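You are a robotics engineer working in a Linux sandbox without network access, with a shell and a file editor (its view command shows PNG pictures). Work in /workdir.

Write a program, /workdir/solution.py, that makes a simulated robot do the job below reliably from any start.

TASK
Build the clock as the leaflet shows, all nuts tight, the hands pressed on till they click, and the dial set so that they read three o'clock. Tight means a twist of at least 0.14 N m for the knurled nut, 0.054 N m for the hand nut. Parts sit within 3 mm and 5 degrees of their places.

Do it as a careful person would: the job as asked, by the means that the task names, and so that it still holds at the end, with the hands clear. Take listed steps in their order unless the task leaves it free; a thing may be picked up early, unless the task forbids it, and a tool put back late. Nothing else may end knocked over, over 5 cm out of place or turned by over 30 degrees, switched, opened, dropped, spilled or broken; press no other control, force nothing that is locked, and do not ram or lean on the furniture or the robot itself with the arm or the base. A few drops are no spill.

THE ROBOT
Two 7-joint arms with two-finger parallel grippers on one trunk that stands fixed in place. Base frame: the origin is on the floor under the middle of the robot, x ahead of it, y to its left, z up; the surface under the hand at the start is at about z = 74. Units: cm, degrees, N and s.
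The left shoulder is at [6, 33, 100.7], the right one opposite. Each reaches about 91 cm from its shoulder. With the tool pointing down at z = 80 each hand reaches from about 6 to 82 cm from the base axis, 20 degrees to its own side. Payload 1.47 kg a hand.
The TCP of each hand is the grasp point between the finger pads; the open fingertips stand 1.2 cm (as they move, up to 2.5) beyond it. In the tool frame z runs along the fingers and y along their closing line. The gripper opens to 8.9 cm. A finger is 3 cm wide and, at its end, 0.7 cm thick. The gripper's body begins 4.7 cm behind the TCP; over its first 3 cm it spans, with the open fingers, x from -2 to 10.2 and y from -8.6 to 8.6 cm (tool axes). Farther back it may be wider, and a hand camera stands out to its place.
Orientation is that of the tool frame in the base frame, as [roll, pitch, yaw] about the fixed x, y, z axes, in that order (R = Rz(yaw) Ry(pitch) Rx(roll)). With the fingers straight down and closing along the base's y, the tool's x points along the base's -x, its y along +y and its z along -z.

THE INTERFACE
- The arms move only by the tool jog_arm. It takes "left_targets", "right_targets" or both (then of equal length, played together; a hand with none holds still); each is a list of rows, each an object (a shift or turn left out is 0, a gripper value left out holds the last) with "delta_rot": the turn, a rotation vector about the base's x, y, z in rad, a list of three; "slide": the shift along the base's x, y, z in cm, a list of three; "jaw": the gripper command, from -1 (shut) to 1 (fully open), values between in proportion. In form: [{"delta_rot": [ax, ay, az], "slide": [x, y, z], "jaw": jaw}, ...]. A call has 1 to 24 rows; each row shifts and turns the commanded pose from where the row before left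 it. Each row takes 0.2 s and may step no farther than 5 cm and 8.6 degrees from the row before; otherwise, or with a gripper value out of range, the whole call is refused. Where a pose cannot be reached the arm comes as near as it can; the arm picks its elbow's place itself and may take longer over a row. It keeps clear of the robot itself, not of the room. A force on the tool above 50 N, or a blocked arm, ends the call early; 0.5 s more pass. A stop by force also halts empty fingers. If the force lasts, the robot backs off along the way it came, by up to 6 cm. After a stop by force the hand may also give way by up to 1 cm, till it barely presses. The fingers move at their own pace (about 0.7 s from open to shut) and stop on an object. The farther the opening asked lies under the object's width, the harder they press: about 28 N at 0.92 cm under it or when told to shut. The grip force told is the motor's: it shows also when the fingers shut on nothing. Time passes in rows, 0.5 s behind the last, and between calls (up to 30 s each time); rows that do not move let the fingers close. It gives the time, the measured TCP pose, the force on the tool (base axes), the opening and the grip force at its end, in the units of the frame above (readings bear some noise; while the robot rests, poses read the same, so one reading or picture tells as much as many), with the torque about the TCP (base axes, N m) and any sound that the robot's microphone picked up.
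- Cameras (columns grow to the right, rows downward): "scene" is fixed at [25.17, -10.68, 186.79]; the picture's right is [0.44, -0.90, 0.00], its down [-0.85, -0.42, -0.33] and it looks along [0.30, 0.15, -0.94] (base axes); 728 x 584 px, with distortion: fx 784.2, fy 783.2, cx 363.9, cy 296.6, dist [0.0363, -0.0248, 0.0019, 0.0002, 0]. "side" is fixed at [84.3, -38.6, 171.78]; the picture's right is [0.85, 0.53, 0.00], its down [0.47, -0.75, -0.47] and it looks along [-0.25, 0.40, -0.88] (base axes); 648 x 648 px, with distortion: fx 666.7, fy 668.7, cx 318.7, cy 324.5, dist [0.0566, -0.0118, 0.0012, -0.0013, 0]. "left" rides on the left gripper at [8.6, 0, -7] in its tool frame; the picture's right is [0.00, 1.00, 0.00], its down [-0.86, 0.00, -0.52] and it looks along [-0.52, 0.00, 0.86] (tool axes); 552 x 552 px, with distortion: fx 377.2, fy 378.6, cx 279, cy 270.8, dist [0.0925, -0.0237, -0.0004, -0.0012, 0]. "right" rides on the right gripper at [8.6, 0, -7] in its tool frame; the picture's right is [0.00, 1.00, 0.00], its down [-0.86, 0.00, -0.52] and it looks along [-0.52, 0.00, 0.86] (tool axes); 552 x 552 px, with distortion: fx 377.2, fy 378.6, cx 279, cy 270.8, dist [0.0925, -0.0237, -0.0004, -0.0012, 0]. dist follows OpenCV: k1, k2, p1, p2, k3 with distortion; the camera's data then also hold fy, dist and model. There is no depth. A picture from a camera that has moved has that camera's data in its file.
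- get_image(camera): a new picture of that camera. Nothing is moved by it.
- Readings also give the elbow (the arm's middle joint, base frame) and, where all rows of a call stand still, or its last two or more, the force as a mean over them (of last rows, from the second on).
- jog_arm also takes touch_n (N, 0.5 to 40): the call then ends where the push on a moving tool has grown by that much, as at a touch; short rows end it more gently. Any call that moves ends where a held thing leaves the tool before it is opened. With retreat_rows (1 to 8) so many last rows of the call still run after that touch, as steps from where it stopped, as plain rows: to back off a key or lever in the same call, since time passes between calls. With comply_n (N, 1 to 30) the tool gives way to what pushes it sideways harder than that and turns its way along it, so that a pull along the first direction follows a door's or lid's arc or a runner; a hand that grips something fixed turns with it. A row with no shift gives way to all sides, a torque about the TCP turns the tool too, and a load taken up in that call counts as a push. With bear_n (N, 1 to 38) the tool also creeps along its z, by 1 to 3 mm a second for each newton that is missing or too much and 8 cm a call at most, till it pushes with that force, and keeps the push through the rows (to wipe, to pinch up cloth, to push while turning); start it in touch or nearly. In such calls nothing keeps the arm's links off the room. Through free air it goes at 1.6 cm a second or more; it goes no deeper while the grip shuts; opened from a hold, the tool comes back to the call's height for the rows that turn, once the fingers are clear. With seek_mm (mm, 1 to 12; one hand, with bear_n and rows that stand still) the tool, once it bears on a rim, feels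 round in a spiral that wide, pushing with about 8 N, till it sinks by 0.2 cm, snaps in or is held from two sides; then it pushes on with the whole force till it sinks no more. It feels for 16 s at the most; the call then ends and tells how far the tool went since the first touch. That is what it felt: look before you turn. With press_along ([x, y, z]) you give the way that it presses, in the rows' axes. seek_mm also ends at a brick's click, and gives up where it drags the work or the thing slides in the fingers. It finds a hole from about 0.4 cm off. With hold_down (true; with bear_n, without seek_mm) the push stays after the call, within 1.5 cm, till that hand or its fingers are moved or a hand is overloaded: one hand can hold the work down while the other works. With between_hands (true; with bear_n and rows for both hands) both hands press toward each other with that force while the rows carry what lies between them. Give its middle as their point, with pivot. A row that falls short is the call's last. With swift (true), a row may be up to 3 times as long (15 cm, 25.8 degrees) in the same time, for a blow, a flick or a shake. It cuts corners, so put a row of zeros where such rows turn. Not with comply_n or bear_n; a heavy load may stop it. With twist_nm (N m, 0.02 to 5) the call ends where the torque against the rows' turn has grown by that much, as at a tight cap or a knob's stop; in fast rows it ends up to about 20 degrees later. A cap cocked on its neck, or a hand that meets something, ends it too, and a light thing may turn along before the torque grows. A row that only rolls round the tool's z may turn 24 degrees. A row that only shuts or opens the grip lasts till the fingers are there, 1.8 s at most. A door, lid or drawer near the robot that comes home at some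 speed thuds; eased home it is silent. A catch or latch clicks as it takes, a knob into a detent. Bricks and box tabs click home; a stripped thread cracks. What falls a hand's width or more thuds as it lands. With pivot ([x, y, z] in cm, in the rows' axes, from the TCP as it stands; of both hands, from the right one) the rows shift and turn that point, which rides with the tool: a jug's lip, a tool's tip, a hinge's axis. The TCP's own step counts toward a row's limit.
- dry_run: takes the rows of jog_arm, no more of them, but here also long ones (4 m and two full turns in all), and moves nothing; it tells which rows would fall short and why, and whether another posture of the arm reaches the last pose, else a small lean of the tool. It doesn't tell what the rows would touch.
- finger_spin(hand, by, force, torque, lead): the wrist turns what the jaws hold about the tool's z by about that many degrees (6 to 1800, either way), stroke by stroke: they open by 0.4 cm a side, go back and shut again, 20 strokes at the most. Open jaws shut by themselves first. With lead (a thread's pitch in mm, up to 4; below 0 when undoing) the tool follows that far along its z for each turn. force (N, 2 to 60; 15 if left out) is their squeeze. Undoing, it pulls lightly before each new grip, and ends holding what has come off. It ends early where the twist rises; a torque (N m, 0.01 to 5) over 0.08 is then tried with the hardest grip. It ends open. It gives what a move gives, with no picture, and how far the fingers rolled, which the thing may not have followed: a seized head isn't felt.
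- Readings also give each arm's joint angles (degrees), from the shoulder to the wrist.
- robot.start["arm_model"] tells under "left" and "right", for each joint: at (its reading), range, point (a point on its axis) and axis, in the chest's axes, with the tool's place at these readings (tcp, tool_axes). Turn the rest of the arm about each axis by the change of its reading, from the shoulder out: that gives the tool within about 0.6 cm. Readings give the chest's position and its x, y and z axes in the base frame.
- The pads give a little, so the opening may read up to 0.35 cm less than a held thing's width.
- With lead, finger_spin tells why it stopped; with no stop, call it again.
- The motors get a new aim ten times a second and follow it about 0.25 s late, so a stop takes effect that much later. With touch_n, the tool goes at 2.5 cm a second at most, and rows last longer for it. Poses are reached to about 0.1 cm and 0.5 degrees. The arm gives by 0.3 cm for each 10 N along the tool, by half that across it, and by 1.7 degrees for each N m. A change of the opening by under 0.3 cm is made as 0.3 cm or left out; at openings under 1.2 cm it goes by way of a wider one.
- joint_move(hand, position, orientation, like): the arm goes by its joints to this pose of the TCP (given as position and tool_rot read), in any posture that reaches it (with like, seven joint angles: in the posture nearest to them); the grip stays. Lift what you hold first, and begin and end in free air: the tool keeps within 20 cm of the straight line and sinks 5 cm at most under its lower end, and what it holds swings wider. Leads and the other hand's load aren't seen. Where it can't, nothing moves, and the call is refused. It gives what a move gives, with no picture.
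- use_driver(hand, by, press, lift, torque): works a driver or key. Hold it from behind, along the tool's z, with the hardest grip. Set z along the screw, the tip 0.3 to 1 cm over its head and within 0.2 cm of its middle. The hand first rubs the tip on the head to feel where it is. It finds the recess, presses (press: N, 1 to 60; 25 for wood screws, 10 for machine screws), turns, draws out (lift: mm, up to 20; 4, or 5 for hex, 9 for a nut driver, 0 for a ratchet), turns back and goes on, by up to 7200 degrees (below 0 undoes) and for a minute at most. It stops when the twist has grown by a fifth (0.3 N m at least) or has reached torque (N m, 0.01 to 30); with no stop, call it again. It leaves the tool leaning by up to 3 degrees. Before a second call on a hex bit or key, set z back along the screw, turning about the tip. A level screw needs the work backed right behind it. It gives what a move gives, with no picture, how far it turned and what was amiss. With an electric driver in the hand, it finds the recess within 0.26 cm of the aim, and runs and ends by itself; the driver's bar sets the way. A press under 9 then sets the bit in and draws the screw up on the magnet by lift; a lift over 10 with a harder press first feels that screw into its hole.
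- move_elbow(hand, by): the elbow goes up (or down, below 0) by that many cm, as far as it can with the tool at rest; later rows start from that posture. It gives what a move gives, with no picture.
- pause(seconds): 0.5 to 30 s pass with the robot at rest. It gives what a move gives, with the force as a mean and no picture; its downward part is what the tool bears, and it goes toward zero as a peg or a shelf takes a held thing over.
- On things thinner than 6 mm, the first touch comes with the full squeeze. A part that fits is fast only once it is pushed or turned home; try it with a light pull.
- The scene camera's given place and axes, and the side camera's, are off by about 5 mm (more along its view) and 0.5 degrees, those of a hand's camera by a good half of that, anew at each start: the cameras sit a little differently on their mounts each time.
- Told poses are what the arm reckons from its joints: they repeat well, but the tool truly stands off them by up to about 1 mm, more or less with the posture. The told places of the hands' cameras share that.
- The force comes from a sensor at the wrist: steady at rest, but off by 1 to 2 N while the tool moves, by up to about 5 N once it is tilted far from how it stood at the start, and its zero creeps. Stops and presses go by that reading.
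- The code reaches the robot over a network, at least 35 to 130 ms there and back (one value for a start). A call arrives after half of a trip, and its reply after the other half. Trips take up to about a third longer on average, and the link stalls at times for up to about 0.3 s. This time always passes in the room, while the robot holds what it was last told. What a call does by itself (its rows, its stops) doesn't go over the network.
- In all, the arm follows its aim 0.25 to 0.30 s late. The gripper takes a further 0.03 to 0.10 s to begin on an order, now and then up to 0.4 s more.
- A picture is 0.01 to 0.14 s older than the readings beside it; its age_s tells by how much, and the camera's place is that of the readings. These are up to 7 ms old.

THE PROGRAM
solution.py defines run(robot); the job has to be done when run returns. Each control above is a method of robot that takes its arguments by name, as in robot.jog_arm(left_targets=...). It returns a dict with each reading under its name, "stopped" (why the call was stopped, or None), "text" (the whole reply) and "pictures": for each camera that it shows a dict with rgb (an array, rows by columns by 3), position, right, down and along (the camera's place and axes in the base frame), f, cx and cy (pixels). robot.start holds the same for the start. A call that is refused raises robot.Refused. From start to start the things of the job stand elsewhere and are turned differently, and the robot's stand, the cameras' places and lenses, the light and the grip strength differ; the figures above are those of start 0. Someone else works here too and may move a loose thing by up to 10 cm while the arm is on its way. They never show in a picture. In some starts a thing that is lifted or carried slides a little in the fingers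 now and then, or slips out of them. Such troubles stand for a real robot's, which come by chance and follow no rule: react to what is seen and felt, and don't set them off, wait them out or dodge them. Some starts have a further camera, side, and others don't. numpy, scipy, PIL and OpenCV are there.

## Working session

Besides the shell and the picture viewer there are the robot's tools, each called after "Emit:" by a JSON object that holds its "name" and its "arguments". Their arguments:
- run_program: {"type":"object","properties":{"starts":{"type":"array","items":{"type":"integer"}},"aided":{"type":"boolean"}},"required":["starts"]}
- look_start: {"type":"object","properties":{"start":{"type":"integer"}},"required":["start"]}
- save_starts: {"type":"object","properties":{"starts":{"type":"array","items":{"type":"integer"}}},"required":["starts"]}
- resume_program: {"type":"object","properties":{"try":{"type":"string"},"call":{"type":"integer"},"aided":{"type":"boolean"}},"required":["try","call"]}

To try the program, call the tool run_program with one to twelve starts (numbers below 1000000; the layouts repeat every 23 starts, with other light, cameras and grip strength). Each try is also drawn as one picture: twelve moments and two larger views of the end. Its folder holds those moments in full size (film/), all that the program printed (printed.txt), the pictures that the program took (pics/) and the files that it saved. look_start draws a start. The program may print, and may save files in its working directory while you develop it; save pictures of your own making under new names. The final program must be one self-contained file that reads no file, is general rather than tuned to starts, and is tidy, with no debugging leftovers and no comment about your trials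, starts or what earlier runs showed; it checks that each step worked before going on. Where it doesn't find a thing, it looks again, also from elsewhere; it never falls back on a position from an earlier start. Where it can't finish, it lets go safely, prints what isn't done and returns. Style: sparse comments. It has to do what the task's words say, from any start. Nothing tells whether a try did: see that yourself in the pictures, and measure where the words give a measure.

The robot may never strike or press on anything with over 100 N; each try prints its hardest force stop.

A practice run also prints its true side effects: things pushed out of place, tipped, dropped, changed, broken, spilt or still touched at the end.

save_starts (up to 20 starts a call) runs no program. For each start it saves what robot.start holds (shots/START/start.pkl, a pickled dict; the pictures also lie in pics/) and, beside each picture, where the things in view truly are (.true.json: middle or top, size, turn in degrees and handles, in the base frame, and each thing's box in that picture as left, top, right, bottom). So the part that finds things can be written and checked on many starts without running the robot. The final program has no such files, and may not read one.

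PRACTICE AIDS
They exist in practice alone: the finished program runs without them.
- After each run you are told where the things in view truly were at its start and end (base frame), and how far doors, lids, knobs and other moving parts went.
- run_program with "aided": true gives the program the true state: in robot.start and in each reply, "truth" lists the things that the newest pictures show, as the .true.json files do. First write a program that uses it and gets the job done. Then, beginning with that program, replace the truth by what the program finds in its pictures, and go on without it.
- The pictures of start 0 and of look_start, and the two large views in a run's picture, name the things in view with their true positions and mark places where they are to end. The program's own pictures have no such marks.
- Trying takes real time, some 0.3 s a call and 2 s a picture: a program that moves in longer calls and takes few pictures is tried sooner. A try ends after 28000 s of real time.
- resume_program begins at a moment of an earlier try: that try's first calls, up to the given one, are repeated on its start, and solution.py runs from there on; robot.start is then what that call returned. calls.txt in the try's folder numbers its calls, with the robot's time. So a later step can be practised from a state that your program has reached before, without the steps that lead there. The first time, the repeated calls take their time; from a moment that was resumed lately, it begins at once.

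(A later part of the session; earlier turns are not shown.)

```bash
cd /workdir; sed -n 1,330p dev/src/g_job.py
```

```text
# ---------------------------------------------------------------- the job

@dataclass
class Step:
    """A part's place on the plinth. Heights are those of its foot."""
    kind: str
    at: tuple
    entry: float        # just over its pin
    rest: float         # where it stops when it is put on
    seat: float = None  # where it ends after screwing or pressing
    lead: float = 0
    torque: float = 0

    def __post_init__(self):
        self.seat = self.seat or self.rest


@dataclass
class Plan:
    cost: float
    thing: Thing
    arm: Arm
    grip: Grip
    hold: np.ndarray    # the tool's pose in the part's frame
    direct: bool        # whether the part can be fitted with this hold

    @property
    def tool(self):
        return self.thing.pose @ self.hold

    def load(self):
        return Load(self.thing.kind, inverse(self.hold), grip=self.grip, origin=self.tool)


def nut_step(at, stud_top):
    return Step("knurled nut", at, stud_top, stud_top - 0.63, stud_top - 1.22, 1.0, 0.22)


STEPS = [Step(kind, at, 11.5 if at == CENTRE_PIN else 6.6, 2.5) for kind, at in PINS.items()] + [
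    Step("front plate", CENTRE_PIN, 11.5, 6.8),
    nut_step(PILLARS[0], 8.4), nut_step(PILLARS[1], 8.4),
    Step("bell", BELL_PILLAR, 6.3, 4.6), nut_step(BELL_PILLAR, 7.65),
    Step("chapter ring", CENTRE_PIN, 8.5, 8.0),
    Step("hour hand", CENTRE_PIN, 11.5, 8.7, 8.5), Step("minute hand", CENTRE_PIN, 11.5, 9.7, 9.5),
    Step("hand nut", CENTRE_PIN, 11.5, 11.05, 10.55, 0.8, 0.11),
]
POINTERS = ("anchor", *HANDS)
OVER_PINS = 12.7
UPRIGHT_REACH = 69.6
SEEN = 0.22


class Workshop:
    """What is where on the table, and the plans that follow from it."""

    def __init__(self, robot):
        self.arms = [Arm(robot, side) for side in ("left", "right")]
        self.todo = list(STEPS)
        self.plinth = self.ground = None
        self.loose, self.fitted, self.doubts, self.misses = [], [], [], []
        self.handled = set()

    def other(self, arm):
        return self.arms[arm is self.arms[0]]

    def built(self):
        return [Thing(thing.kind, self.plinth.pose @ thing.pose) for thing in self.fitted]

    def large(self):
        return [self.plinth] + [thing for thing in self.loose if thing.kind in LARGE]

    def clutter(self, but=None):
        things = [self.plinth, *self.built(), *(thing for thing in self.loose if thing is not but)]
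        return np.vstack([self.ground.low] + [thing.cloud() for thing in things])

    def obstacles(self, near=None, but=None):
        cloud = np.vstack([self.ground.bulky, self.clutter(but)])
        return cloud if near is None else cloud[np.linalg.norm(cloud[:, :2] - near[:2], axis=1) < 34]

    def goal(self, step, height, yaw=0):
        return self.plinth.pose @ shift(*step.at, height) @ turn(Z, yaw)

    # -------- looking

    def survey(self, variant):
        """Looks at the whole table from above with both hands, each time from slightly other places."""
        near, far, inner = ((42, 73, 9), (37, 66, 3), (48, 71, 15))[variant % 3]
        for arm in sorted(self.arms, key=lambda arm: -abs(arm.pose[1, 3])):
            arm.park()
        views = []
        for arm in self.arms:
            arm.grip(OPEN)
            ys = np.linspace(arm.home[1, 3], np.sign(arm.home[1, 3]) * inner, 3)
            pictures = [arm.picture()]
            for x, y in [(near, y) for y in ys[1:]] + [(far, y) for y in ys[::-1]]:
                arm.swing(arm.lookout(x, y))
                pictures.append(arm.picture())
            arm.swing(arm.home)
            if arm.mount is None:
                arm.green = table_colour(pictures)
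                mount, score = camera_mount(pictures, arm.green)
                arm.mount = mount if score > 0.5 else CAMERA
            views += [arm.view(picture) for picture in pictures]
        self.find_plinth(views)
        clock = [self.plinth] + self.built()
        self.loose = take_stock([step.kind for step in self.todo], views, clock, self.doubts)
        self.ground = Ground(views, clock + self.loose)

    def find_plinth(self, views):
        poses = [thing.pose for thing in search("plinth", views, [], keep=2)[:1]]
        if self.fitted:
            poses = [pose @ turn(Z, 180 * (pose[:3, 0] @ self.plinth.pose[:3, 0] < 0)) for pose in poses]
            poses.append(self.plinth.pose)
        fits = [fit_clock(pose, self.fitted, min(views, key=lambda view: apart(view.pose, pose))) for pose in poses]
        if not fits or max(thing.score for thing in fits) < SEEN:
            raise Setback("the plinth is not to be seen")
        self.plinth = max(fits, key=Thing.credit)

    def track_plinth(self, view, load=None):
        found = fit_clock(self.plinth.pose, self.fitted, view, load)
        if found.score < SEEN:
            raise Setback("the plinth is not where it was")
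        self.plinth = found

    def track(self, thing, views):
        """Measures a loose part anew and tells whether it lies as before."""
        kind, toppled = thing.kind, tilt(thing.pose) > 25
        tops = [None] if thing.astray else tops_under(kind, thing.middle, self.large())
        found = settle(kind, thing.pose, views, tops, 0.6)
        if toppled and len(views) == 1:
            found = max(found, identify(kind, found.pose, views, tops), key=Thing.credit)
        last = windows(thing.shape, found.pose, views[-1:])
        score = min(found.score, 1.6 * agreement(thing.shape, found.pose[None], last, 0.1)[0])
        least = 0.27 if toppled or thing.astray or len(views) > 1 else 0.4
        if score < least - 0.06 * min(2, sum(thing.resembles(doubt) for doubt in self.doubts)):
            self.doubts.append(thing)
            raise Setback(f"the {kind} is not where it was seen")
        shifted = np.linalg.norm(found.middle - thing.middle)
        turned = np.degrees(np.linalg.norm(rotation_between(thing.pose, found.pose)))
        thing.pose, thing.score = found.pose, found.score
        return shifted < 1.0 and turned < 10

    def search_clock(self, step):
        """Looks closely for a part that has come to lie somewhere on the clock."""
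        arm = min(self.arms, key=lambda arm: np.linalg.norm(arm.shoulder - self.plinth.pose[:2, 3]))
        self.other(arm).park()
        views = []
        for x, y, _ in apply(self.plinth.pose, [(-8, 3, 0), (0, -6, 0), (8, 3, 0)]):
            arm.swing(arm.lookout(min(x, 72), y, 106))
            views.append(arm.look())
            self.track_plinth(views[-1])
        if found := search_astray(step.kind, views, [self.plinth] + self.built(), self.doubts):
            self.loose.append(found)

    def inspect(self, view, step, yaw, height):
        """How the part sits in its place, in the plinth's frame; None if it is not to be seen there."""
        shape, goal = SHAPES[step.kind], self.goal(step, height, yaw)
        views = windows(shape, goal, [view])
        if not views:
            return None
        if step.kind in POINTERS:
            goal = best_yaw(shape, goal, views, np.arange(-180, 180, 2), 0.1)
        spread = (0.1, 0.1, 0.1, 0, 0, shape.period and 2)
        pose, score = fit(shape, goal, views, spread, grains_for(step.kind, goal, views, 0.6))
        least = {"chapter ring": 0.45, "centre wheel": 0.12}.get(step.kind, SEEN + 0.1 * (step.kind in POINTERS))
        return Thing(step.kind, inverse(self.plinth.pose) @ pose, score) if score > least else None

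    # -------- planning

    def fitting_costs(self, arm, step, tools):
        grip, axis = GRIPS[step.kind], self.goal(step, 0)[:3, 3]
        cloud = self.obstacles(axis)
        cloud = cloud[np.linalg.norm(cloud[:, :2] - axis[:2], axis=1) > 0.85]
        beside = [shift(z=OVER_PINS - step.seat) @ tools]
        costs = tool_costs(arm, self.other(arm), tools, beside, swept_boxes(grip.width, grip.width + 0.9), cloud)
        cameras = (tools @ CAMERA)[:, :2, 3]
        return costs + np.linalg.norm(cameras - self.plinth.pose[:2, 3], axis=1) / 12

    def picking_costs(self, arm, thing, grip, holds):
        tools = thing.pose @ holds
        leans = np.degrees(np.arccos(np.clip(-tools[:, 2, 2], -1, 1)))
        costs, use = np.full(len(holds), np.inf), leans < 62
        beside = [tools[use] @ shift(z=-POISED), shift(z=LIFT) @ tools[use]]
        costs[use] = tool_costs(arm, self.other(arm), tools[use], beside, swept_boxes(grip.width, grip.opening),
                                self.obstacles(thing.middle, but=thing))
        for miss in self.misses:
            costs += 4 * ((np.linalg.norm(tools[:, :3, 3] - miss[:3, 3], axis=1) < 1.5)
                          & (np.sum(tools[:, :3, :3] * miss[:3, :3], axis=(1, 2)) > 2.8))
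        return costs + leans / 30 + 0.2 * (apart(arm.pose, arm.home) < 1)

    def direct_costs(self, arm, step, holds, pitches):
        """The cost of fitting the part with each hold."""
        period = SHAPES[step.kind].period
        costs, use = np.full(len(holds), np.inf), np.abs(pitches) <= GRIPS[step.kind].steepest
        for yaw in range(0, 360, period or 360):
            costs[use] = np.minimum(costs[use], self.fitting_costs(arm, step, self.goal(step, step.seat, yaw) @ holds[use]))
        if not period:
            costs = np.repeat(costs.reshape(-1, AZIMUTHS).min(1), AZIMUTHS)
        return costs + np.abs(pitches) / 8

    def plan_pick(self, thing, step):
        """A grasp that also fits the part if there is one, else one that puts it down in a better way; or None."""
        families = [grasps(thing)]
        if tilt(thing.pose) > 25:
            families += [waist_grasps(thing, *waist) for waist in WAISTS.get(thing.kind, [])]
        plans = []
        for arm in self.arms:
            for grip, holds, pitches, costs in families:
                costs = costs + self.picking_costs(arm, thing, grip, holds)
                if grip is GRIPS[thing.kind]:
                    direct = costs + self.direct_costs(arm, step, holds, pitches)
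                    plans.append(Plan(direct.min(), thing, arm, grip, holds[direct.argmin()], True))
                for pitch in set(pitches):
                    lean = min(abs(pitch - np.clip(pitch, -35, 70)), abs(wrap(pitch - 70)))
                    staged = np.where(pitches == pitch, costs, np.inf) + abs(pitch) / 30 + righting_cost(thing.kind, lean)
                    plans.append(Plan(staged.min() + (14 if grip.offset else 7), thing, arm, grip, holds[staged.argmin()], False))
        for plan in sorted(plans, key=lambda plan: plan.cost):
            if np.isfinite(plan.cost) and (plan.direct or self.plan_rest(plan.arm, step, plan.load(), thing) is not None):
                return plan
        return None

    def plan_fit(self, arm, step):
        """The yaw on the plinth at which the held part is best put on, or None."""
        grip, load = GRIPS[step.kind], arm.held
        if load.grip is not grip or abs(load.pitch) > grip.steepest + 4:
            return None
        yaws = np.arange(0, 360, load.shape.period or 10)
        tools = np.array([self.goal(step, step.seat, yaw) for yaw in yaws]) @ inverse(load.pose)
        costs = self.fitting_costs(arm, step, tools) - 0.2 * tools[:, :3, 0] @ arm.pose[:3, 0]
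        return yaws[costs.argmin()] if np.isfinite(costs.min()) else None

    def plan_rest(self, arm, step, load, but=None):
        """The tool's pose for putting a held part on the bare table, as upright as may be and in easy reach; or None."""
        cloud, target = self.obstacles(but=but), self.goal(step, 0)[:2, 3]
        bare = self.ground.bare.reshape(len(CELL_XS), -1) & (height_map(cloud) == TABLE)
        room = cv2.distanceTransform(np.pad(bare, 1).astype(np.uint8), cv2.DIST_L2, 3)[1:-1, 1:-1]
        fitter = min(self.arms, key=lambda arm: np.linalg.norm(arm.shoulder - target))
        cells = CELLS[(room.ravel() > 2) & (CELLS % 3 == 0).all(1) & (np.abs(CELLS[:, 1]) < 45)]
        distances = np.linalg.norm(cells - fitter.shoulder, axis=1)
        awkward = np.maximum(0, np.abs(distances - 47) - 10) / 4 + np.linalg.norm(cells - target, axis=1) / 40
        boxes, options = swept_boxes(load.grip.width, load.grip.opening), []
        for lean in (np.clip(load.pitch, -52, 74), 0, 30, 45, 55, 62, 70, -20, -28, -35, -42):
            part = aimed(0, lean) @ load.pose
            foot = apply(part, load.shape.cloud)[:, 2].min()
            fall = max(0, foot - lowest_point(aimed(0, lean), boxes) + 0.12)
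            base = shift(*-apply(part, load.shape.middle)[:2], TABLE + fall - foot) @ aimed(0, lean)
            options.append((righting_cost(load.kind, tilt(part)) + 4 * fall, base))
        for trouble, base in sorted(options, key=lambda option: option[0]):
            tools = np.tile([turn(Z, yaw) @ base for yaw in range(0, 360, 30)], (len(cells), 1, 1))
            tools[:, :2, 3] += np.repeat(cells, 12, 0)
            outline = apply(load.pose, load.shape.cloud[::len(load.shape.cloud) // 60 + 1])
            margins = room[cell_index(outline @ tools[:, :3, :3].transpose(0, 2, 1) + tools[:, None, :3, 3])].min(1)
            costs = np.repeat(awkward, 12) + np.maximum(0, (8 if trouble > 10 else 6) - margins) / 2
            order = np.argsort(costs, kind="stable")
            order = order[(margins[order] > 1.5) & (np.repeat(distances, 12)[order] < 66)]
            for batch in np.array_split(order[:720], 6):
                beside = [shift(z=LIFT) @ tools[batch], tools[batch] @ shift(z=-LIFT)]
                total = costs[batch] + tool_costs(arm, self.other(arm), tools[batch], beside, boxes, cloud)
                if np.isfinite(total).any():
                    return tools[batch[total.argmin()]]
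        return None


class Job(Workshop):
    """The moves that build the clock."""

    # -------- a part in the fingers

    def gauge(self, arm, view, leaning=False):
        """Measures how the part sits in the fingers."""
        load = arm.held
        pose = view.tool @ load.pose
        across = np.cross(view.tool[:3, 1], pose[:3, 2])
        across /= np.linalg.norm(across)
        axes = frame(apply(view.tool, (0, 0, tip(load.grip.width) - 0.5)),
                     np.c_[across, np.cross(pose[:3, 2], across), pose[:3, 2]])
        views = windows(load.shape, pose, [view])
        spin, sway = load.shape.period and 1.0, 4 if load.grip.high - load.grip.low < 0.8 else 1
        spread = (0.2, 0.1, 0.1, sway, 3, 2 * spin) if leaning else (0.12, 0.05, 0, 0, 0, 1.5 * spin)
        pose, load.score = fit(load.shape, pose, views, spread, grains_for(load.kind, pose, views, 1.0)[-3:], axes)
        load.pose = load.gauged = inverse(view.tool) @ pose
        load.view = view

    def recheck(self, arm):
        """Takes a picture, and allows for it if the part has slid in the fingers."""
        load, view = arm.held, arm.look()
        slide, likeness = slide_between(load.shape, load.gauged, load.view, view)
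        if likeness > 0.35:
            load.pose = inverse(view.tool) @ shift(z=-slide * (slide > 0.12)) @ view.tool @ load.gauged
        return view

    def pick(self, step):
        """Takes up a loose part for this step and returns the arm that holds it."""
        things = [thing for thing in self.loose if thing.kind == step.kind]
        if not things:
            self.doubts = [doubt for doubt in self.doubts if doubt.kind != step.kind]
            raise Setback(f"no {step.kind} is to be seen")
        for _ in range(4):
            plans = [plan for thing in things if (plan := self.plan_pick(thing, step))]
            if not plans:
                self.doubts += things
                raise Setback(f"the {step.kind} cannot be grasped where it lies")
            plan = min(plans, key=lambda plan: plan.cost - 8 * plan.thing.credit())
            self.other(plan.arm).park()
            plan.arm.travel(plan.arm.standing_back(plan.tool), opening=OPEN)
            views = [plan.arm.look()]
            if self.track(plan.thing, views):
                plan.arm.go(plan.tool @ shift(z=-POISED), opening=plan.grip.opening)
                if self.track(plan.thing, views + [plan.arm.look()]):
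                    self.grasp(plan)
                    return plan.arm
            things = [plan.thing]
        raise Setback(f"the {step.kind} does not lie still")

    def close_on(self, arm, tool, grip):
        """Goes in along the tool and shuts the fingers; tells whether something of the right width is between them."""
        arm.go(tool @ shift(z=-3.5))
        arm.glide(tool, step=0.7, touch_n=7)
        return apart(arm.pose, tool) < 0.3 and abs(arm.grip(0) - grip.width) < 0.4

    def grasp(self, plan):
        arm, lean = plan.arm, tilt(plan.thing.pose)
        if not self.close_on(arm, plan.tool, plan.grip):
            self.misses.append(plan.tool)
            raise Setback(f"the fingers missed the {plan.thing.kind}")
        self.loose.remove(plan.thing)
        self.handled.add(plan.thing.kind)
        arm.held = plan.load()
```

```bash
cd /workdir; sed -n 331,625p dev/src/g_job.py
```

```text
        if lean < 25:
            self.gauge(arm, arm.look(), lean > 1)
        else:
            arm.held.gauged, arm.held.view = arm.held.pose, arm.look()
        arm.go(shift(z=LIFT) @ plan.tool, step=1.0)

    def carry(self, arm, goal):
        path = low_path(arm, self.other(arm), goal, self.clutter(), self.ground)
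        if path is not None and arm.follow(path):
            arm.go(goal, step=2.0)
        else:
            arm.travel(goal)

    def set_down(self, arm, step):
        """Puts the held part on a free spot of the table, or else back where it lay."""
        load = arm.held
        for _ in range(3):
            tool = self.plan_rest(arm, step, load)
            tool = load.origin if tool is None else tool
            self.carry(arm, shift(z=LIFT) @ tool)
            arm.glide(shift(z=1.4) @ tool, step=0.8, touch_n=5)
            arm.glide(shift(z=0.03) @ tool, step=0.25, touch_n=4)
            if arm.pose[2, 3] < tool[2, 3] + 1.2:
                break
            self.ground.bare[np.linalg.norm(CELLS - tool[:2, 3], axis=1) < 5] = False
        self.let_go(arm, load.grip.opening)
        self.loose.append(Thing(step.kind, fallen(load.kind, tool @ load.pose), 0.5))
        arm.go(arm.pose @ shift(z=-LIFT), step=1.2)

    def let_go(self, arm, opening):
        arm.held = None
        arm.grip(opening)

    def draw_near(self):
        """Slides the plinth a little by its long pin if a pillar stands too far off for an upright hand."""
        pillars = apply(self.plinth.pose, at_height([*PILLARS, BELL_PILLAR], 0))[:, :2]

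        def farthest(slide):
            return np.min([np.linalg.norm(pillars + slide - arm.shoulder, axis=1) for arm in self.arms], 0).max()

        slides = [slide for length in (1.5, 2.5, 3.5, 4.3) for slide in spokes(24)[:, :2] * length
                  if farthest(slide) < UPRIGHT_REACH - 0.5]
        if farthest(0) < UPRIGHT_REACH or not slides or len(self.todo) < 4:
            return
        around = cKDTree(np.vstack([self.ground.low, self.ground.bulky] + [thing.cloud() for thing in self.loose])[:, :2])
        foot = self.plinth.pieces()[0][:, :2]
        slide = max(slides, key=lambda slide: min(2.5, around.query(foot + slide)[0].min()) - np.linalg.norm(slide) / 4)
        grip, pin = Grip(0.48, 8.9, 11), apply(self.plinth.pose, (*CENTRE_PIN, 0))
        arm = min(self.arms, key=lambda arm: np.linalg.norm(arm.shoulder - pin[:2]))
        facing = np.degrees(np.arctan2(*(arm.shoulder - pin[:2])[::-1]))
        hold = shift(*CENTRE_PIN, grip.low + tip(grip.width)) @ aimed(facing + 90 - heading(self.plinth.pose))
        self.other(arm).park()
        arm.travel(shift(z=5) @ self.plinth.pose @ hold, opening=4.0)
        self.track_plinth(arm.look())
        held = self.close_on(arm, self.plinth.pose @ hold, grip)
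        if held:
            arm.glide(shift(*slide) @ arm.pose, step=0.3, touch_n=20)
        arm.grip(4.0)
        arm.go(shift(z=5) @ arm.pose)
        self.survey(0)

    # -------- putting a part on

    def aim(self, arm, step, yaw, height):
        return self.goal(step, height, yaw) @ inverse(arm.held.pose)

    def height(self, arm):
        return (inverse(self.plinth.pose) @ arm.pose @ arm.held.pose)[2, 3]

    def lower(self, arm, step):
        """Lets the part down its pin under a light push; tells whether it got to its rest."""
        ring = step.kind == "chapter ring"
        push = {"bear_n": 3 if ring else 4, "press_along": [0, 0, -1]}
        remedies = ["circle", "wiggle"] * 2 if ring else ["seek", "wiggle"] * 2
        gap = self.height(arm) - step.rest
        for _ in range(18):
            arm.jog([{}] * int(np.clip(6 * gap + 3, 3, 24)), comply_n=2, **push)
            before, gap = gap, self.height(arm) - step.rest
            if gap < -0.5:
                return False
            if before - gap > 0.12:
                continue
            if gap > 0.2:
                self.recheck(arm)
                gap = self.height(arm) - step.rest
            if gap < 0.2 or gap < 0.33 and len(remedies) < 4:
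                return True
            if not remedies:
                break
            remedy = remedies.pop(0)
            if remedy == "seek" and gap > step.entry - step.rest - 0.45:
                arm.jog([{}] * 3, seek_mm=3, **push)
            elif remedy == "circle":
                spiral = np.vstack([spokes(11) * 0.1, spokes(11) * 0.2, [0, 0, 0]])
                arm.jog([jog_row(slide) for slide in np.diff(spiral, axis=0, prepend=0)], comply_n=2.5, **push)
            else:
                swing = Z * np.radians(0.5 if step.kind in LARGE else 2.0)
                pivot = (arm.pose @ arm.held.pose)[:3, 3] - arm.pose[:3, 3]
                rows = [jog_row(0 * Z, way * swing) for way in [1] * 4 + [-1] * 8 + [1] * 4]
                arm.jog(rows, comply_n=2, pivot=pivot.tolist(), **push)
            gap = self.height(arm) - step.rest
        return False

    def put_on(self, arm, step, yaw):
        """Puts the held part on its pin and keeps hold of it."""
        self.carry(arm, self.aim(arm, step, yaw, OVER_PINS))
        for _ in range(2):
            self.track_plinth(self.recheck(arm), arm.held)
            arm.go(self.aim(arm, step, yaw, OVER_PINS))
            if step.entry < OVER_PINS - 2:
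                arm.go(self.aim(arm, step, yaw, step.entry + 0.9), step=1.0, touch_n=6)
                self.track_plinth(self.recheck(arm), arm.held)
            arm.go(self.aim(arm, step, yaw, step.entry + 0.8), self.aim(arm, step, yaw, step.entry + 0.25), step=0.4)
            if self.lower(arm, step):
                # The part on its pin tells more exactly than any picture where the plinth stands.
                error = (arm.pose @ arm.held.pose - self.goal(step, 0))[:2, 3]
                self.plinth.pose = shift(*error) @ self.plinth.pose
                return
            arm.jog([jog_row(0.4 * Z)] * int((step.entry + 1.2 - self.height(arm)) / 0.4 + 1), comply_n=2)
            arm.go(shift(z=OVER_PINS - self.height(arm)) @ arm.pose)
        raise Setback(f"the {step.kind} does not go onto its pin")

    def place(self, step):
        """Fetches a part and puts it on; returns the arm, its hold of the part, and the part's yaw on the plinth."""
        for _ in range(5):
            arm = self.pick(step)
            if (yaw := self.plan_fit(arm, step)) is not None:
                self.put_on(arm, step, yaw)
                return arm, inverse(arm.held.gauged), yaw
            self.set_down(arm, step)
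        raise Setback(f"no grasp was found with which the {step.kind} can be fitted")

    def feel_for(self, step):
        """Like place, for a part that is in its place already; None if the fingers do not find it there."""
        grip, holds, pitches, costs = grasps(Thing(step.kind, self.goal(step, step.rest)))
        holds, costs = holds[pitches == 0], costs[pitches == 0]
        options = [(costs + self.fitting_costs(arm, step, self.goal(step, step.seat) @ holds), arm) for arm in self.arms]
        costs, arm = min(options, key=lambda option: option[0].min())
        if not np.isfinite(costs.min()):
            return None
        hold = holds[costs.argmin()]
        self.other(arm).park()
        arm.travel(self.goal(step, OVER_PINS) @ hold, opening=4.5 + grip.offset / 2)
        self.track_plinth(arm.look())
        arm.go(self.goal(step, OVER_PINS) @ hold, opening=grip.width + 1.0)
        if self.close_on(arm, self.goal(step, step.rest) @ hold, grip):
            return arm, hold, 0
        self.withdraw(arm, step)
        return None

    def withdraw(self, arm, step):
        """Opens the fingers, lifts them over the pins and takes a picture."""
        opening, top = GRIPS[step.kind].width + 0.9, self.plinth.pose[2, 3] + OVER_PINS + 3.5
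        self.let_go(arm, max(opening, arm.read("opening")))
        arm.go(shift(z=2.0) @ arm.pose, step=0.8)
        arm.go(shift(z=max(2.0, top - arm.pose[2, 3])) @ arm.pose, opening=max(4.5, opening))
        return arm.look()

    # -------- making it fast

    def screw(self, arm, step, hold):
        """Runs the nut down till the twist has risen to the torque wanted."""
        self.let_go(arm, GRIPS[step.kind].width + 0.8)
        spot = frame(self.goal(step, step.rest)[:3, 3]) @ turn(Z, heading(arm.pose @ inverse(hold)))
        arm.glide(spot @ shift(*-hold[:2, 3]) @ hold, step=0.3, touch_n=5)
        rolled = 0
        while rolled < 360 * (10 * (step.rest - step.seat) / step.lead + 2):
            stopped = arm.command("finger_spin", hand=arm.side, by=1100, lead=step.lead, torque=step.torque)
            rolled += max(90, abs(arm.reply["fingers rolled"]))
            if "torque" in str(stopped):
                return
            if stopped:
                break
        raise Setback(f"the {step.kind} does not come tight")

    def true_up(self, arm, step, hold, view, height, within):
        """Turns a part on its pin till it points as the leaflet shows."""
        grip = GRIPS[step.kind]
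        for _ in range(8):
            if (seen := self.inspect(view, step, 0, height)) is None:
                break
            error = wrap(heading(seen.pose))
            if abs(error) < within:
                return
            # The fingers keep clear of the arms or the blade, and of as much of the clock as they can.
            turned = np.clip(error, -40, 40)
            start = self.goal(step, height + 0.03, turned)
            arm.go(shift(z=3.5) @ start @ hold, opening=grip.width + 0.9)
            if not self.close_on(arm, start @ hold, grip):
                break
            arm.go(*(start @ turn(Z, -turned * share) @ hold for share in (0.25, 0.5, 0.75, 1)))
            view = self.withdraw(arm, step)
        raise Setback(f"the {step.kind} does not point the right way")

    def press(self, arm, step):
        """Presses a hand home with the fingertips on its boss; tells whether it clicked."""
        gap = 0.75
        x, y = arm.pose[:2, 0]
        boss = frame(self.goal(step, step.rest + 1.0)[:3, 3]) @ aimed(np.degrees(np.arctan2(y, x))) @ shift(z=-tip(gap))
        arm.go(shift(z=3.2) @ boss, opening=1.5)
        arm.go(shift(z=0.4) @ boss, step=1.0)
        arm.grip(gap)
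        for force in (8, 16, 24, 32, 38, None):
            if force:
                arm.jog([{}] * 5, bear_n=force)
            else:
                arm.jog([jog_row(-0.06 * Z)] * 4 + [{}] * 2)
            if clicked := "snap" in str(arm.reply.get("heard")):
                break
        arm.go(shift(z=0.5 + 0.03 * max(0, arm.read("force")[2])) @ arm.pose, step=0.5)
        return clicked

    def is_fast(self, arm, step, hold):
        """Tries a hand with a light pull."""
        tool = self.goal(step, step.seat + 0.1) @ hold
        arm.go(shift(z=3.5) @ tool, opening=GRIPS[step.kind].width + 0.9)
        if not self.close_on(arm, tool, GRIPS[step.kind]):
            return False
        resists = arm.glide(shift(z=0.5) @ tool, step=0.05, touch_n=3) is not None
        arm.glide(tool, step=0.1, touch_n=6)
        return resists

    def perform(self, step, placed):
        arm, hold, yaw = placed
        if step.lead:
            self.screw(arm, step, hold)
        view = self.withdraw(arm, step)
        if step.kind in POINTERS:
            self.true_up(arm, step, hold, view, step.rest, 1.8)
        elif not self.inspect(view, step, yaw, step.seat) and (step.kind == "chapter ring" or not step.lead):
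            if step.kind == "chapter ring" or not (placed := self.feel_for(step)):
                raise Setback(f"the {step.kind} is not in its place")
            self.withdraw(placed[0], step)
        if step.seat < step.rest and not step.lead:
            fast = self.press(arm, step)
            view = self.withdraw(arm, step)
            if not fast:
                fast = self.is_fast(arm, step, hold)
                view = self.withdraw(arm, step)
            if not fast:
                raise Setback(f"the {step.kind} does not click home")
            self.true_up(arm, step, hold, view, step.seat, 2.8)
        self.fitted.append(Thing(step.kind, shift(*step.at, step.seat) @ turn(Z, yaw)))

    # -------- the whole

    def clear_hands(self, step):
        for arm in self.arms:
            if arm.held:
                self.set_down(arm, step)
            elif arm.mount is not None and arm.pose[2, 3] < CRUISE - 3:
                arm.grip(min(OPEN, arm.read("opening") + 1.0))
                arm.glide(arm.pose @ shift(z=-LIFT), step=1.0)

    def start_over(self, step, setbacks):
        """Takes stock anew. If a part has gone missing, tries its place and the rest of the clock."""
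        self.clear_hands(step)
        self.survey(max(0, setbacks - 1))
        self.draw_near()
        wanted = sum(other.kind == step.kind for other in self.todo)
        if step.kind in self.handled and sum(thing.kind == step.kind for thing in self.loose) < wanted:
            self.search_clock(step)
            if not any(thing.astray for thing in self.loose):
                return self.feel_for(step)
        return None

    def build(self):
        setbacks = 0
        while self.todo and setbacks < 9:
            step = self.todo[0]
            try:
                placed = self.start_over(step, setbacks) if setbacks or self.plinth is None else None
                self.perform(step, placed or self.place(step))
                print(f"fitted the {step.kind}")
                self.todo.pop(0)
                setbacks = 0
            except Setback as setback:
                print(f"setback: {setback}")
                setbacks += 1
        for _ in range(3):
            try:
                self.clear_hands(step)
                for arm in self.arms:
                    arm.park()
                break
            except Setback as setback:
                print(f"setback: {setback}")
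        print("not done: " + ", ".join(step.kind for step in self.todo) if self.todo else "the clock is built")


def run(robot):
    Job(robot).build()
```

```bash
cd /workdir; cat dev/src/d_find.py
```

```text
# ---------------------------------------------------------------- finding things

BOARD_TOP, REST_TOP = TABLE + 1.0, TABLE + 1.4
LARGE = ("plinth", "board", "front plate", "chapter ring")
HUBS = ("barrel", "centre wheel", "copper wheel", "escape wheel", "anchor")
HANDS = ("hour hand", "minute hand")
LIKELY = 0.22
CELL_XS, CELL_YS = np.arange(26.0, 100), np.arange(-66.0, 70)
CELLS = grid(CELL_XS, CELL_YS)


@dataclass(eq=False)
class Thing:
    kind: str
    pose: np.ndarray
    score: float = 1.0
    astray: bool = False    # lying on the clock, at whatever height

    @property
    def shape(self):
        return SHAPES[self.kind]

    @property
    def middle(self):
        return apply(self.pose, self.shape.middle)

    def credit(self):
        """The score, less for an attitude in which things seldom lie."""
        return self.score - np.interp(tilt(self.pose), (20, 90, 150), (0, 0.02, 0.1))

    def cloud(self):
        return apply(self.pose, self.shape.cloud)

    def pieces(self):
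        """The cloud in convex pieces."""
        if self.kind == "plinth":
            return [self.cloud()[self.shape.cloud[:, 2] < 2.5]]
        if self.kind != "chapter ring":
            return [self.cloud()]
        bearings = np.degrees(np.arctan2(self.shape.cloud[:, 1], self.shape.cloud[:, 0]))
        return [self.cloud()[np.abs(wrap(bearings - middle)) < 18] for middle in range(0, 360, 30)]

    def resembles(self, other):
        return (self.kind == other.kind and np.linalg.norm(self.middle - other.middle) < 1.5
                and abs(tilt(self.pose) - tilt(other.pose)) < 30)

    def covers(self, cells, margin=0.0):
        """Which table cells lie under the thing's outline."""
        hull = ConvexHull(self.cloud()[:, :2]).equations
        return (cells @ hull[:, :2].T + hull[:, 2]).max(1) < margin


def cell_index(points):
    cells = np.round(points[..., :2] - CELLS[0]).astype(int)
    return tuple(np.moveaxis(np.clip(cells, 0, (len(CELL_XS) - 1, len(CELL_YS) - 1)), -1, 0))


def height_map(cloud):
    heights = np.full((len(CELL_XS), len(CELL_YS)), TABLE, np.float32)
    np.maximum.at(heights, cell_index(cloud), cloud[:, 2])
    return heights


def resting_attitudes(shape):
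    """The ways in which the shape can lie on a flat top, other than upright."""
    ups = -ConvexHull(shape.cloud).equations[:, :3]
    if not shape.period:
        ups = np.c_[np.hypot(ups[:, 0], ups[:, 1]), np.zeros(len(ups)), ups[:, 2]]
    steady = []
    for up in ups[(np.abs(ups[:, 2]) if shape.reversible else ups[:, 2]) < 0.97]:
        if any(up @ other > np.cos(np.radians(25)) for other in steady):
            continue
        heights = (shape.cloud - shape.middle) @ up
        support = (shape.cloud - shape.middle - np.outer(heights, up))[heights < heights.min() + 0.04]
        outward = spokes(24) @ Rotation.align_vectors([Z], [up])[0].as_matrix()
        if np.ptp(support, axis=0).max() > 0.8 and (support @ outward.T).max(0).min() > -0.2:
            steady.append(up)
    return [frame(rotation=Rotation.align_vectors([Z], [up])[0].as_matrix()) for up in steady]


def laid(shape, attitude, yaws):
    """Poses at these yaws with the shape's middle over the origin and its lowest point at height 0."""
    x, y, _ = apply(attitude, shape.middle)
    rest = shift(-x, -y, -apply(attitude, shape.cloud)[:, 2].min()) @ attitude
    return np.array([turn(Z, yaw) @ rest for yaw in yaws])


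def material_share(views, points, colour, grain):
    total, count = np.zeros(len(points)), np.zeros(len(points))
    for view in views:
        shares, seen = view.shares_at(points, view.level_for(points.mean(0), grain))
        total += shares[:, colour] * seen
        count += seen
    return total / np.maximum(count, 1)


def best_yaw(shape, pose, views, yaws, grain):
    poses = np.array([pose @ turn(Z, yaw) for yaw in yaws])
    return poses[agreement(shape, poses, views, grain).argmax()]


def dial_yaw(pose, views):
    """Turns the ring's pose till the holes match and its y axis points at the red twelve."""
    shape = SHAPES["chapter ring"]
    pose = best_yaw(shape, pose, windows(shape, pose, views), np.arange(0, 180, 1.0), 0.12)
    numeral = np.pad(grid(span(-0.5, 0.5, 0.1), span(4.1, 4.9, 0.1)), ((0, 0), (0, 1)), constant_values=0.3)

    def redness(candidate):
        colours = np.log(np.vstack([view.colours_at(apply(candidate, numeral)) for view in views]) + 8.0)
        return np.mean(colours[:, 0] - colours[:, 1]) if len(colours) else -np.inf

    return max((pose, pose @ turn(Z, 180)), key=redness)


def windows(shape, pose, views):
    """The thing's surroundings in the pictures of the one hand that sees it best: two hands disagree a little."""
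    radius = np.linalg.norm(shape.cloud - shape.middle, axis=1).max() + 1.0
    parts = [part for view in views if (part := view.window(apply(pose, shape.middle), radius))]
    sides = [[part for part in parts if part.side == side] for side in ("left", "right")]
    return max(sides, key=lambda side: sum(np.count_nonzero(part.clear) for part in side))


def grains_for(kind, pose, views, slack):
    scale = max(v.lens[0, 0] / np.linalg.norm(v.pose[:3, 3] - pose[:3, 3]) for v in views)
    finest = max(0.1 if kind in HUBS[:4] else 0.05, 0.75 / scale)
    coarsest = max(2 * finest, SHAPES[kind].grain * min(1.0, 1.5 * slack))
    return [grain for grain in (0.7, 0.4, 0.2, 0.1, 0.05) if finest <= grain <= coarsest]


def tops_under(kind, point, large):
    """The heights on which a thing at this place may be resting."""
    tops = [TABLE, REST_TOP] if kind in LARGE[2:] else [TABLE]
    for thing in large:
        if thing.kind == "board" and kind not in LARGE[:2]:
            margin = max(1.0, SHAPES[kind].radius)
            if thing.covers(point[None, :2], -margin)[0]:
                return [BOARD_TOP]
            if thing.covers(point[None, :2], 0.7)[0]:
                tops.append(BOARD_TOP)
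    return tops


def settle(kind, pose, views, tops, slack=1.0):
    """The best fit near a rough pose, resting on one of the tops (None: at any height); level if that fits."""
    shape = SHAPES[kind]
    views = windows(shape, pose, views)
    if not views:
        return Thing(kind, pose, 0.0)
    grains, reach = grains_for(kind, pose, views, slack), 1.5 * shape.grain * slack
    spin = np.degrees(reach / shape.radius) if shape.period else 0
    leaning, level, benefit = [], [], 0.08 if kind == "bell" else 0.02 + 0.04 / shape.radius
    for top in tops:
        rise = 2 * reach if top is None else 0
        if kind not in LARGE[:2]:
            axes = frame(apply(pose, shape.middle), pose[:3, :3])
            along = reach * np.hypot(pose[0, :3], pose[1, :3]).round(1) + rise * np.abs(pose[2, :3])
            spread = (*along, 9 * slack, 9 * slack, spin if tilt(pose) < 30 or not spin else 15 * slack)
            leaning.append(Thing(kind, *fit(shape, pose, views, spread, grains, axes, top, 0.002)))
        if tilt(pose) < 20:
            upright = frame(apply(pose, shape.middle)) @ turn(Z, heading(pose)) @ frame(-shape.middle)
            level.append(Thing(kind, *fit(shape, upright, views, (reach, reach, rise, 0, 0, spin), grains, top=top)))
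    return max(level + leaning, key=lambda thing: thing.score + benefit * (thing in level))


def flipped(shape, pose):
    """The pose end for end, with the wheel where it was."""
    return pose @ shift(z=shape.middle[2] - 0.15) @ turn(Y, 180) @ shift(z=0.15 - shape.middle[2])


def identify(kind, pose, views, tops):
    """Fits a rough pose, trying the turns that a rough search may have confused."""
    shape = SHAPES[kind]
    if kind == "plinth":
        pose = settle(kind, settle(kind, pose, views, tops).pose, views, tops, 0.2).pose
        ends = [fit(posts(), pose @ turn(Z, yaw), windows(shape, pose, views), (0.1, 0.1, 0.1, 0, 0, 0.4), (0.2, 0.1))
                for yaw in (0, 180)]
        return settle(kind, max(ends, key=lambda end: end[1])[0], views, tops, 0.2)
    if kind == "chapter ring":
        return settle(kind, dial_yaw(settle(kind, pose, views, tops).pose, views), views, tops, 0.3)
    poses = [pose, flipped(shape, pose)] if tilt(pose) > 30 and kind in HUBS else [pose]
    if shape.period and kind not in LARGE:
        poses = [best_yaw(shape, p, views, range(0, 360, 3), shape.grain) for p in poses]
    return max((settle(kind, p, views, tops) for p in poses), key=Thing.credit)


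def search(kind, views, large, cells=CELLS, toppled=False, keep=3, heights=None):
    """The likeliest poses of a kind of thing over these cells, best first.

    It rests beside or on the large things, or else at about the given heights.
    """
    shape = SHAPES[kind]
    if toppled:
        attitudes = np.vstack([laid(shape, a, range(0, 360, 18)) for a in resting_attitudes(shape)])
    else:
        step = 360 if kind == "chapter ring" else 130 * shape.grain / shape.radius if kind in LARGE else 15
        attitudes = laid(shape, np.eye(4), np.arange(0, shape.period or 1, step))
    lift = np.mean(attitudes[:, 2, :3] @ shape.middle + attitudes[:, 2, 3])
    radius = {"chapter ring": 4.7, "plinth": 5, "board": 6, "front plate": 1.8}.get(kind)
    probes = np.vstack([spokes(6) * (radius or 0.7), spokes(6, 0.5) * (radius or 0.8 * shape.radius)])
    feet = footholds(kind, large, cells) if heights is None else np.c_[cells, heights]
    if len(feet):
        share = material_share(views, (feet[:, None] + probes + lift * Z).reshape(-1, 3), shape.colour, 0.5)
        feet = feet[share.reshape(-1, 2, 6).mean(2).max(1) > (0.5 if kind in LARGE else 0.08)]
    if not len(feet):
        return []
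    count = round(0.65 / shape.grain)
    within = (np.arange(count) + 0.5) / count - 0.5
    feet = (feet[:, None] + np.c_[grid(within, within), np.zeros(count ** 2)]).reshape(-1, 3)
    scores = np.zeros((len(feet), len(attitudes)))
    for part in np.array_split(np.arange(len(feet)), scores.size // 20000 + 1):
        poses = np.repeat(attitudes[None], len(part), 0)
        poses[:, :, :3, 3] += feet[part, None]
        scores[part] = agreement(shape, poses.reshape(-1, 4, 4), views, shape.grain, True).reshape(len(part), -1)
    found, peaks = [], scores.max(1)
    while len(found) < keep and peaks.max() > max(0.1, 0.4 * scores.max()):
        i = peaks.argmax()
        peaks[np.linalg.norm(feet - feet[i], axis=1) < 1.3 + 0.2 * shape.radius] = 0
        pose = frame(feet[i]) @ attitudes[scores[i].argmax()]
        found.append(identify(kind, pose, views, tops_under(kind, feet[i], large) if heights is None else [None]))
    return sorted(found, key=Thing.credit, reverse=True)


def footholds(kind, large, cells):
    """Where a kind of thing may rest: on the table or the board, but not under another large thing."""
    for thing in large:
        if thing.kind not in ("board", kind):
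            cells = cells[~thing.covers(cells, -0.7)]
    heights = np.full(len(cells), TABLE + 0.7 if kind in LARGE[2:] else TABLE)
    for thing in large:
        if thing.kind == "board" != kind:
            heights[thing.covers(cells)] = BOARD_TOP
    return np.c_[cells, heights]


def assign(kinds, candidates):
    """One candidate for each kind, no two at one spot, with the best sum of scores."""
    spots = []
    for thing in sorted(candidates, key=Thing.credit, reverse=True):
        near = [spot for spot in spots if np.linalg.norm((spot[0].middle - thing.middle)[:2])
                < (1.4 if max(tilt(thing.pose), tilt(spot[0].pose)) < 30 else 2.4)]
        if near:
            near[0].append(thing)
        else:
            spots.append([thing])
    best = [[next((t for t in spot if t.kind == kind), None) for spot in spots] for kind in kinds]
    gains = np.array([[max(0, t.credit() - LIKELY) ** 2 if t else 0 for t in row] for row in best])
    pairs = zip(*linear_sum_assignment(gains.reshape(len(kinds), len(spots)), maximize=True))
    return [best[row][column] for row, column in pairs if gains[row, column] > 0]


def hemmed_in(thing, views):
    """How much of a blue part's surroundings is not seen to be bare: the edge of a box can look like a blade."""
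    if thing.shape.colour != BLUE:
        return 0.0
    around = thing.middle[:2] + grid(*[np.arange(-7, 7, 0.4)] * 2)
    gaps = cKDTree(thing.cloud()[:, :2]).query(around)[0]
    halo = at_height(around[(gaps > 0.6) & (gaps < 1.4)], thing.middle[2])
    return max(0.0, 0.75 - sum(material_share(views, halo, colour, 0.2).mean() for colour in (GREEN, WOOD)))


def take_stock(kinds, views, clock, doubts):
    """The board and those of the listed parts that the pictures show beside the clock.

    doubts are things that did not stand a closer look; the same kind at the same place counts for less.
    """
    def finds(kind, *where, **how):
        things = search(kind, views, large, *where, **how)
        for thing in things:
            thing.score -= 0.12 * sum(thing.resembles(doubt) for doubt in doubts) + hemmed_in(thing, views)
        return sorted(things, key=Thing.credit, reverse=True)

    large = clock[:1]
    for kind in LARGE[1:]:
        if kind == "board" or kind in kinds:
            large += [thing for thing in finds(kind, keep=2)[:1] if thing.score > 0.3]
    # Small parts lie on the board or among bare cells; what looks like one on a box, on print or on the clock does not.
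    ground = Ground(views, large + clock[1:])
    level = ground.bare | np.any([thing.covers(CELLS) for thing in large], 0)
    cells = CELLS[(ground.heights < 5) & (cv2.blur(level.reshape(len(CELL_XS), -1) * 1.0, (9, 9)).ravel() > 0.4)]
    views = [view.without(piece for thing in clock for piece in thing.pieces()) for view in views]
    small = [kind for kind in kinds if kind not in LARGE]
    candidates = [thing for kind in dict.fromkeys(small) for thing in finds(kind, cells, keep=3 + small.count(kind))]
    sure = [thing for thing in assign(small, candidates) if thing.score > (0.55 if thing.kind in HANDS else 0.42)]
    for thing in sure:
        cells = cells[cKDTree(thing.cloud()[:, :2]).query(cells)[0] > 0.9]
    for kind in dict.fromkeys(small):
        if sum(thing.kind == kind for thing in sure) < small.count(kind):
            candidates += finds(kind, cells, toppled=True)
    return large[1:] + assign(small, candidates)


def search_astray(kind, views, clock, doubts):
    """A part of this kind that lies somewhere on the clock, or None."""
    heights = cv2.morphologyEx(height_map(np.vstack([thing.cloud() for thing in clock])), cv2.MORPH_OPEN, np.ones((3, 3)))
    if kind in LARGE:
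        heights = cv2.dilate(heights, np.ones((9, 9)))
    cells = CELLS[clock[0].covers(CELLS, 1.0)]
    found = [thing for toppled in (False, True)[:1 + (kind not in LARGE)]
             for thing in search(kind, views, [], cells, toppled, 5, heights[cell_index(cells)])
             if not any(thing.resembles(other) for other in clock + doubts)]
    best = max(found, key=Thing.credit, default=None)
    return Thing(kind, best.pose, best.score, True) if best and best.credit() > 0.3 else None


def fit_clock(pose, fitted, view, load=None):
    """The plinth's pose near a known one, from those edges of it and of the parts on it that are in sight."""
    shape = Shape(BRASS, SHAPES["plinth"].middle, SHAPES["plinth"].radius)
    if load:
        view = view.without(apply(view.tool, piece) for piece in load.pieces())
    uncovered = view
    for thing in fitted[::-1] + [Thing("plinth", np.eye(4))]:
        if thing.kind in LARGE + ("knurled nut",):
            edges = thing.shape.edges.copy()
            edges[:, :12] = (edges[:, :12].reshape(-1, 3) @ thing.pose[:3, :3].T).reshape(-1, 12)
            edges[:, :3] += thing.pose[:3, 3]
            edges[:, 13] *= 1 if thing.kind in LARGE else 0.3
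            u, v = view.indices(apply(pose, edges[:, :3]), 0)
            shape.edges = np.vstack([shape.edges, edges[uncovered.clear[v, u] > 0]])
        uncovered = uncovered.without(apply(pose, piece) for piece in thing.pieces())
    start = shift(z=TABLE - pose[2, 3]) @ pose
    if not len(shape.edges):
        return Thing("plinth", start, 0.0)
    return Thing("plinth", *fit(shape, start, [view], (0.2, 0.2, 0.06, 0, 0, 1.0), (0.2, 0.1, 0.05), trust=0.006))


class Ground:
    """Which table cells are bare, and how high it stands on those that no known thing explains."""

    def __init__(self, views, things):
        cells = grid(*(np.arange(axis[0], axis[-1] + 1, 0.5) for axis in (CELL_XS, CELL_YS)))
        floor = np.c_[cells, np.full(len(cells), TABLE + 0.3)]
        known = np.vstack([thing.cloud() for thing in things] + [np.zeros((0, 3))])
        sighted, bare, strange, blue = np.zeros((4, len(cells)), bool)
        for view in views:
            shares, seen = view.shares_at(floor, 1)
            explained = np.zeros(view.rgb.shape[:2], np.uint8)
            explained[tuple(view.indices(known, 0)[::-1])] = 1
            explained = cv2.dilate(explained, np.ones((11, 11), np.uint8))
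            sighted |= seen
            bare |= seen & (shares[:, GREEN] > 0.5)
            strange |= seen & (explained[tuple(view.indices(floor, 0)[::-1])] == 0)
            blue |= seen & (shares[:, BLUE] > 0.5)
        size = 2 * len(CELL_XS), 2 * len(CELL_YS)
        taken = cv2.morphologyEx((strange & ~bare).reshape(size).astype(np.uint8), cv2.MORPH_OPEN, np.ones((2, 2)))
        # Blue patches are taken to be a box that goes on out of sight, other bulky ones a leaning card.
        box = cv2.morphologyEx(taken * blue.reshape(size), cv2.MORPH_OPEN, np.ones((6, 6)))
        for _ in range(12):
            box = cv2.dilate(box, np.ones((3, 3))) * ~bare.reshape(size) * (taken | ~sighted.reshape(size))
        taken |= box
        bulky = cv2.morphologyEx(taken, cv2.MORPH_OPEN, np.ones((15, 15))) | box
        run = np.zeros(size)
        for row in range(1, len(run)):
            run[row] = (run[row - 1] + 0.5) * bulky[row]
        heights = np.where(box, 11, np.clip(1.8 * run, REST_TOP - TABLE, 27)) * taken
        self.heights, self.bare = heights[::2, ::2].ravel(), bare.reshape(size)[::2, ::2].ravel()
        low = (taken > bulky).ravel()
        tops = np.c_[CELLS, TABLE + self.heights][bulky[::2, ::2].ravel() > 0]
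        posts = tops[(tops[:, :2] % 2 == 0).all(1)]
        sides = [posts[posts[:, 2] > z] * (X + Y) + z * Z for z in TABLE + np.arange(2, 26, 3)]
        self.low, self.bulky = at_height(cells[low], REST_TOP), np.vstack([tops, *sides])
```

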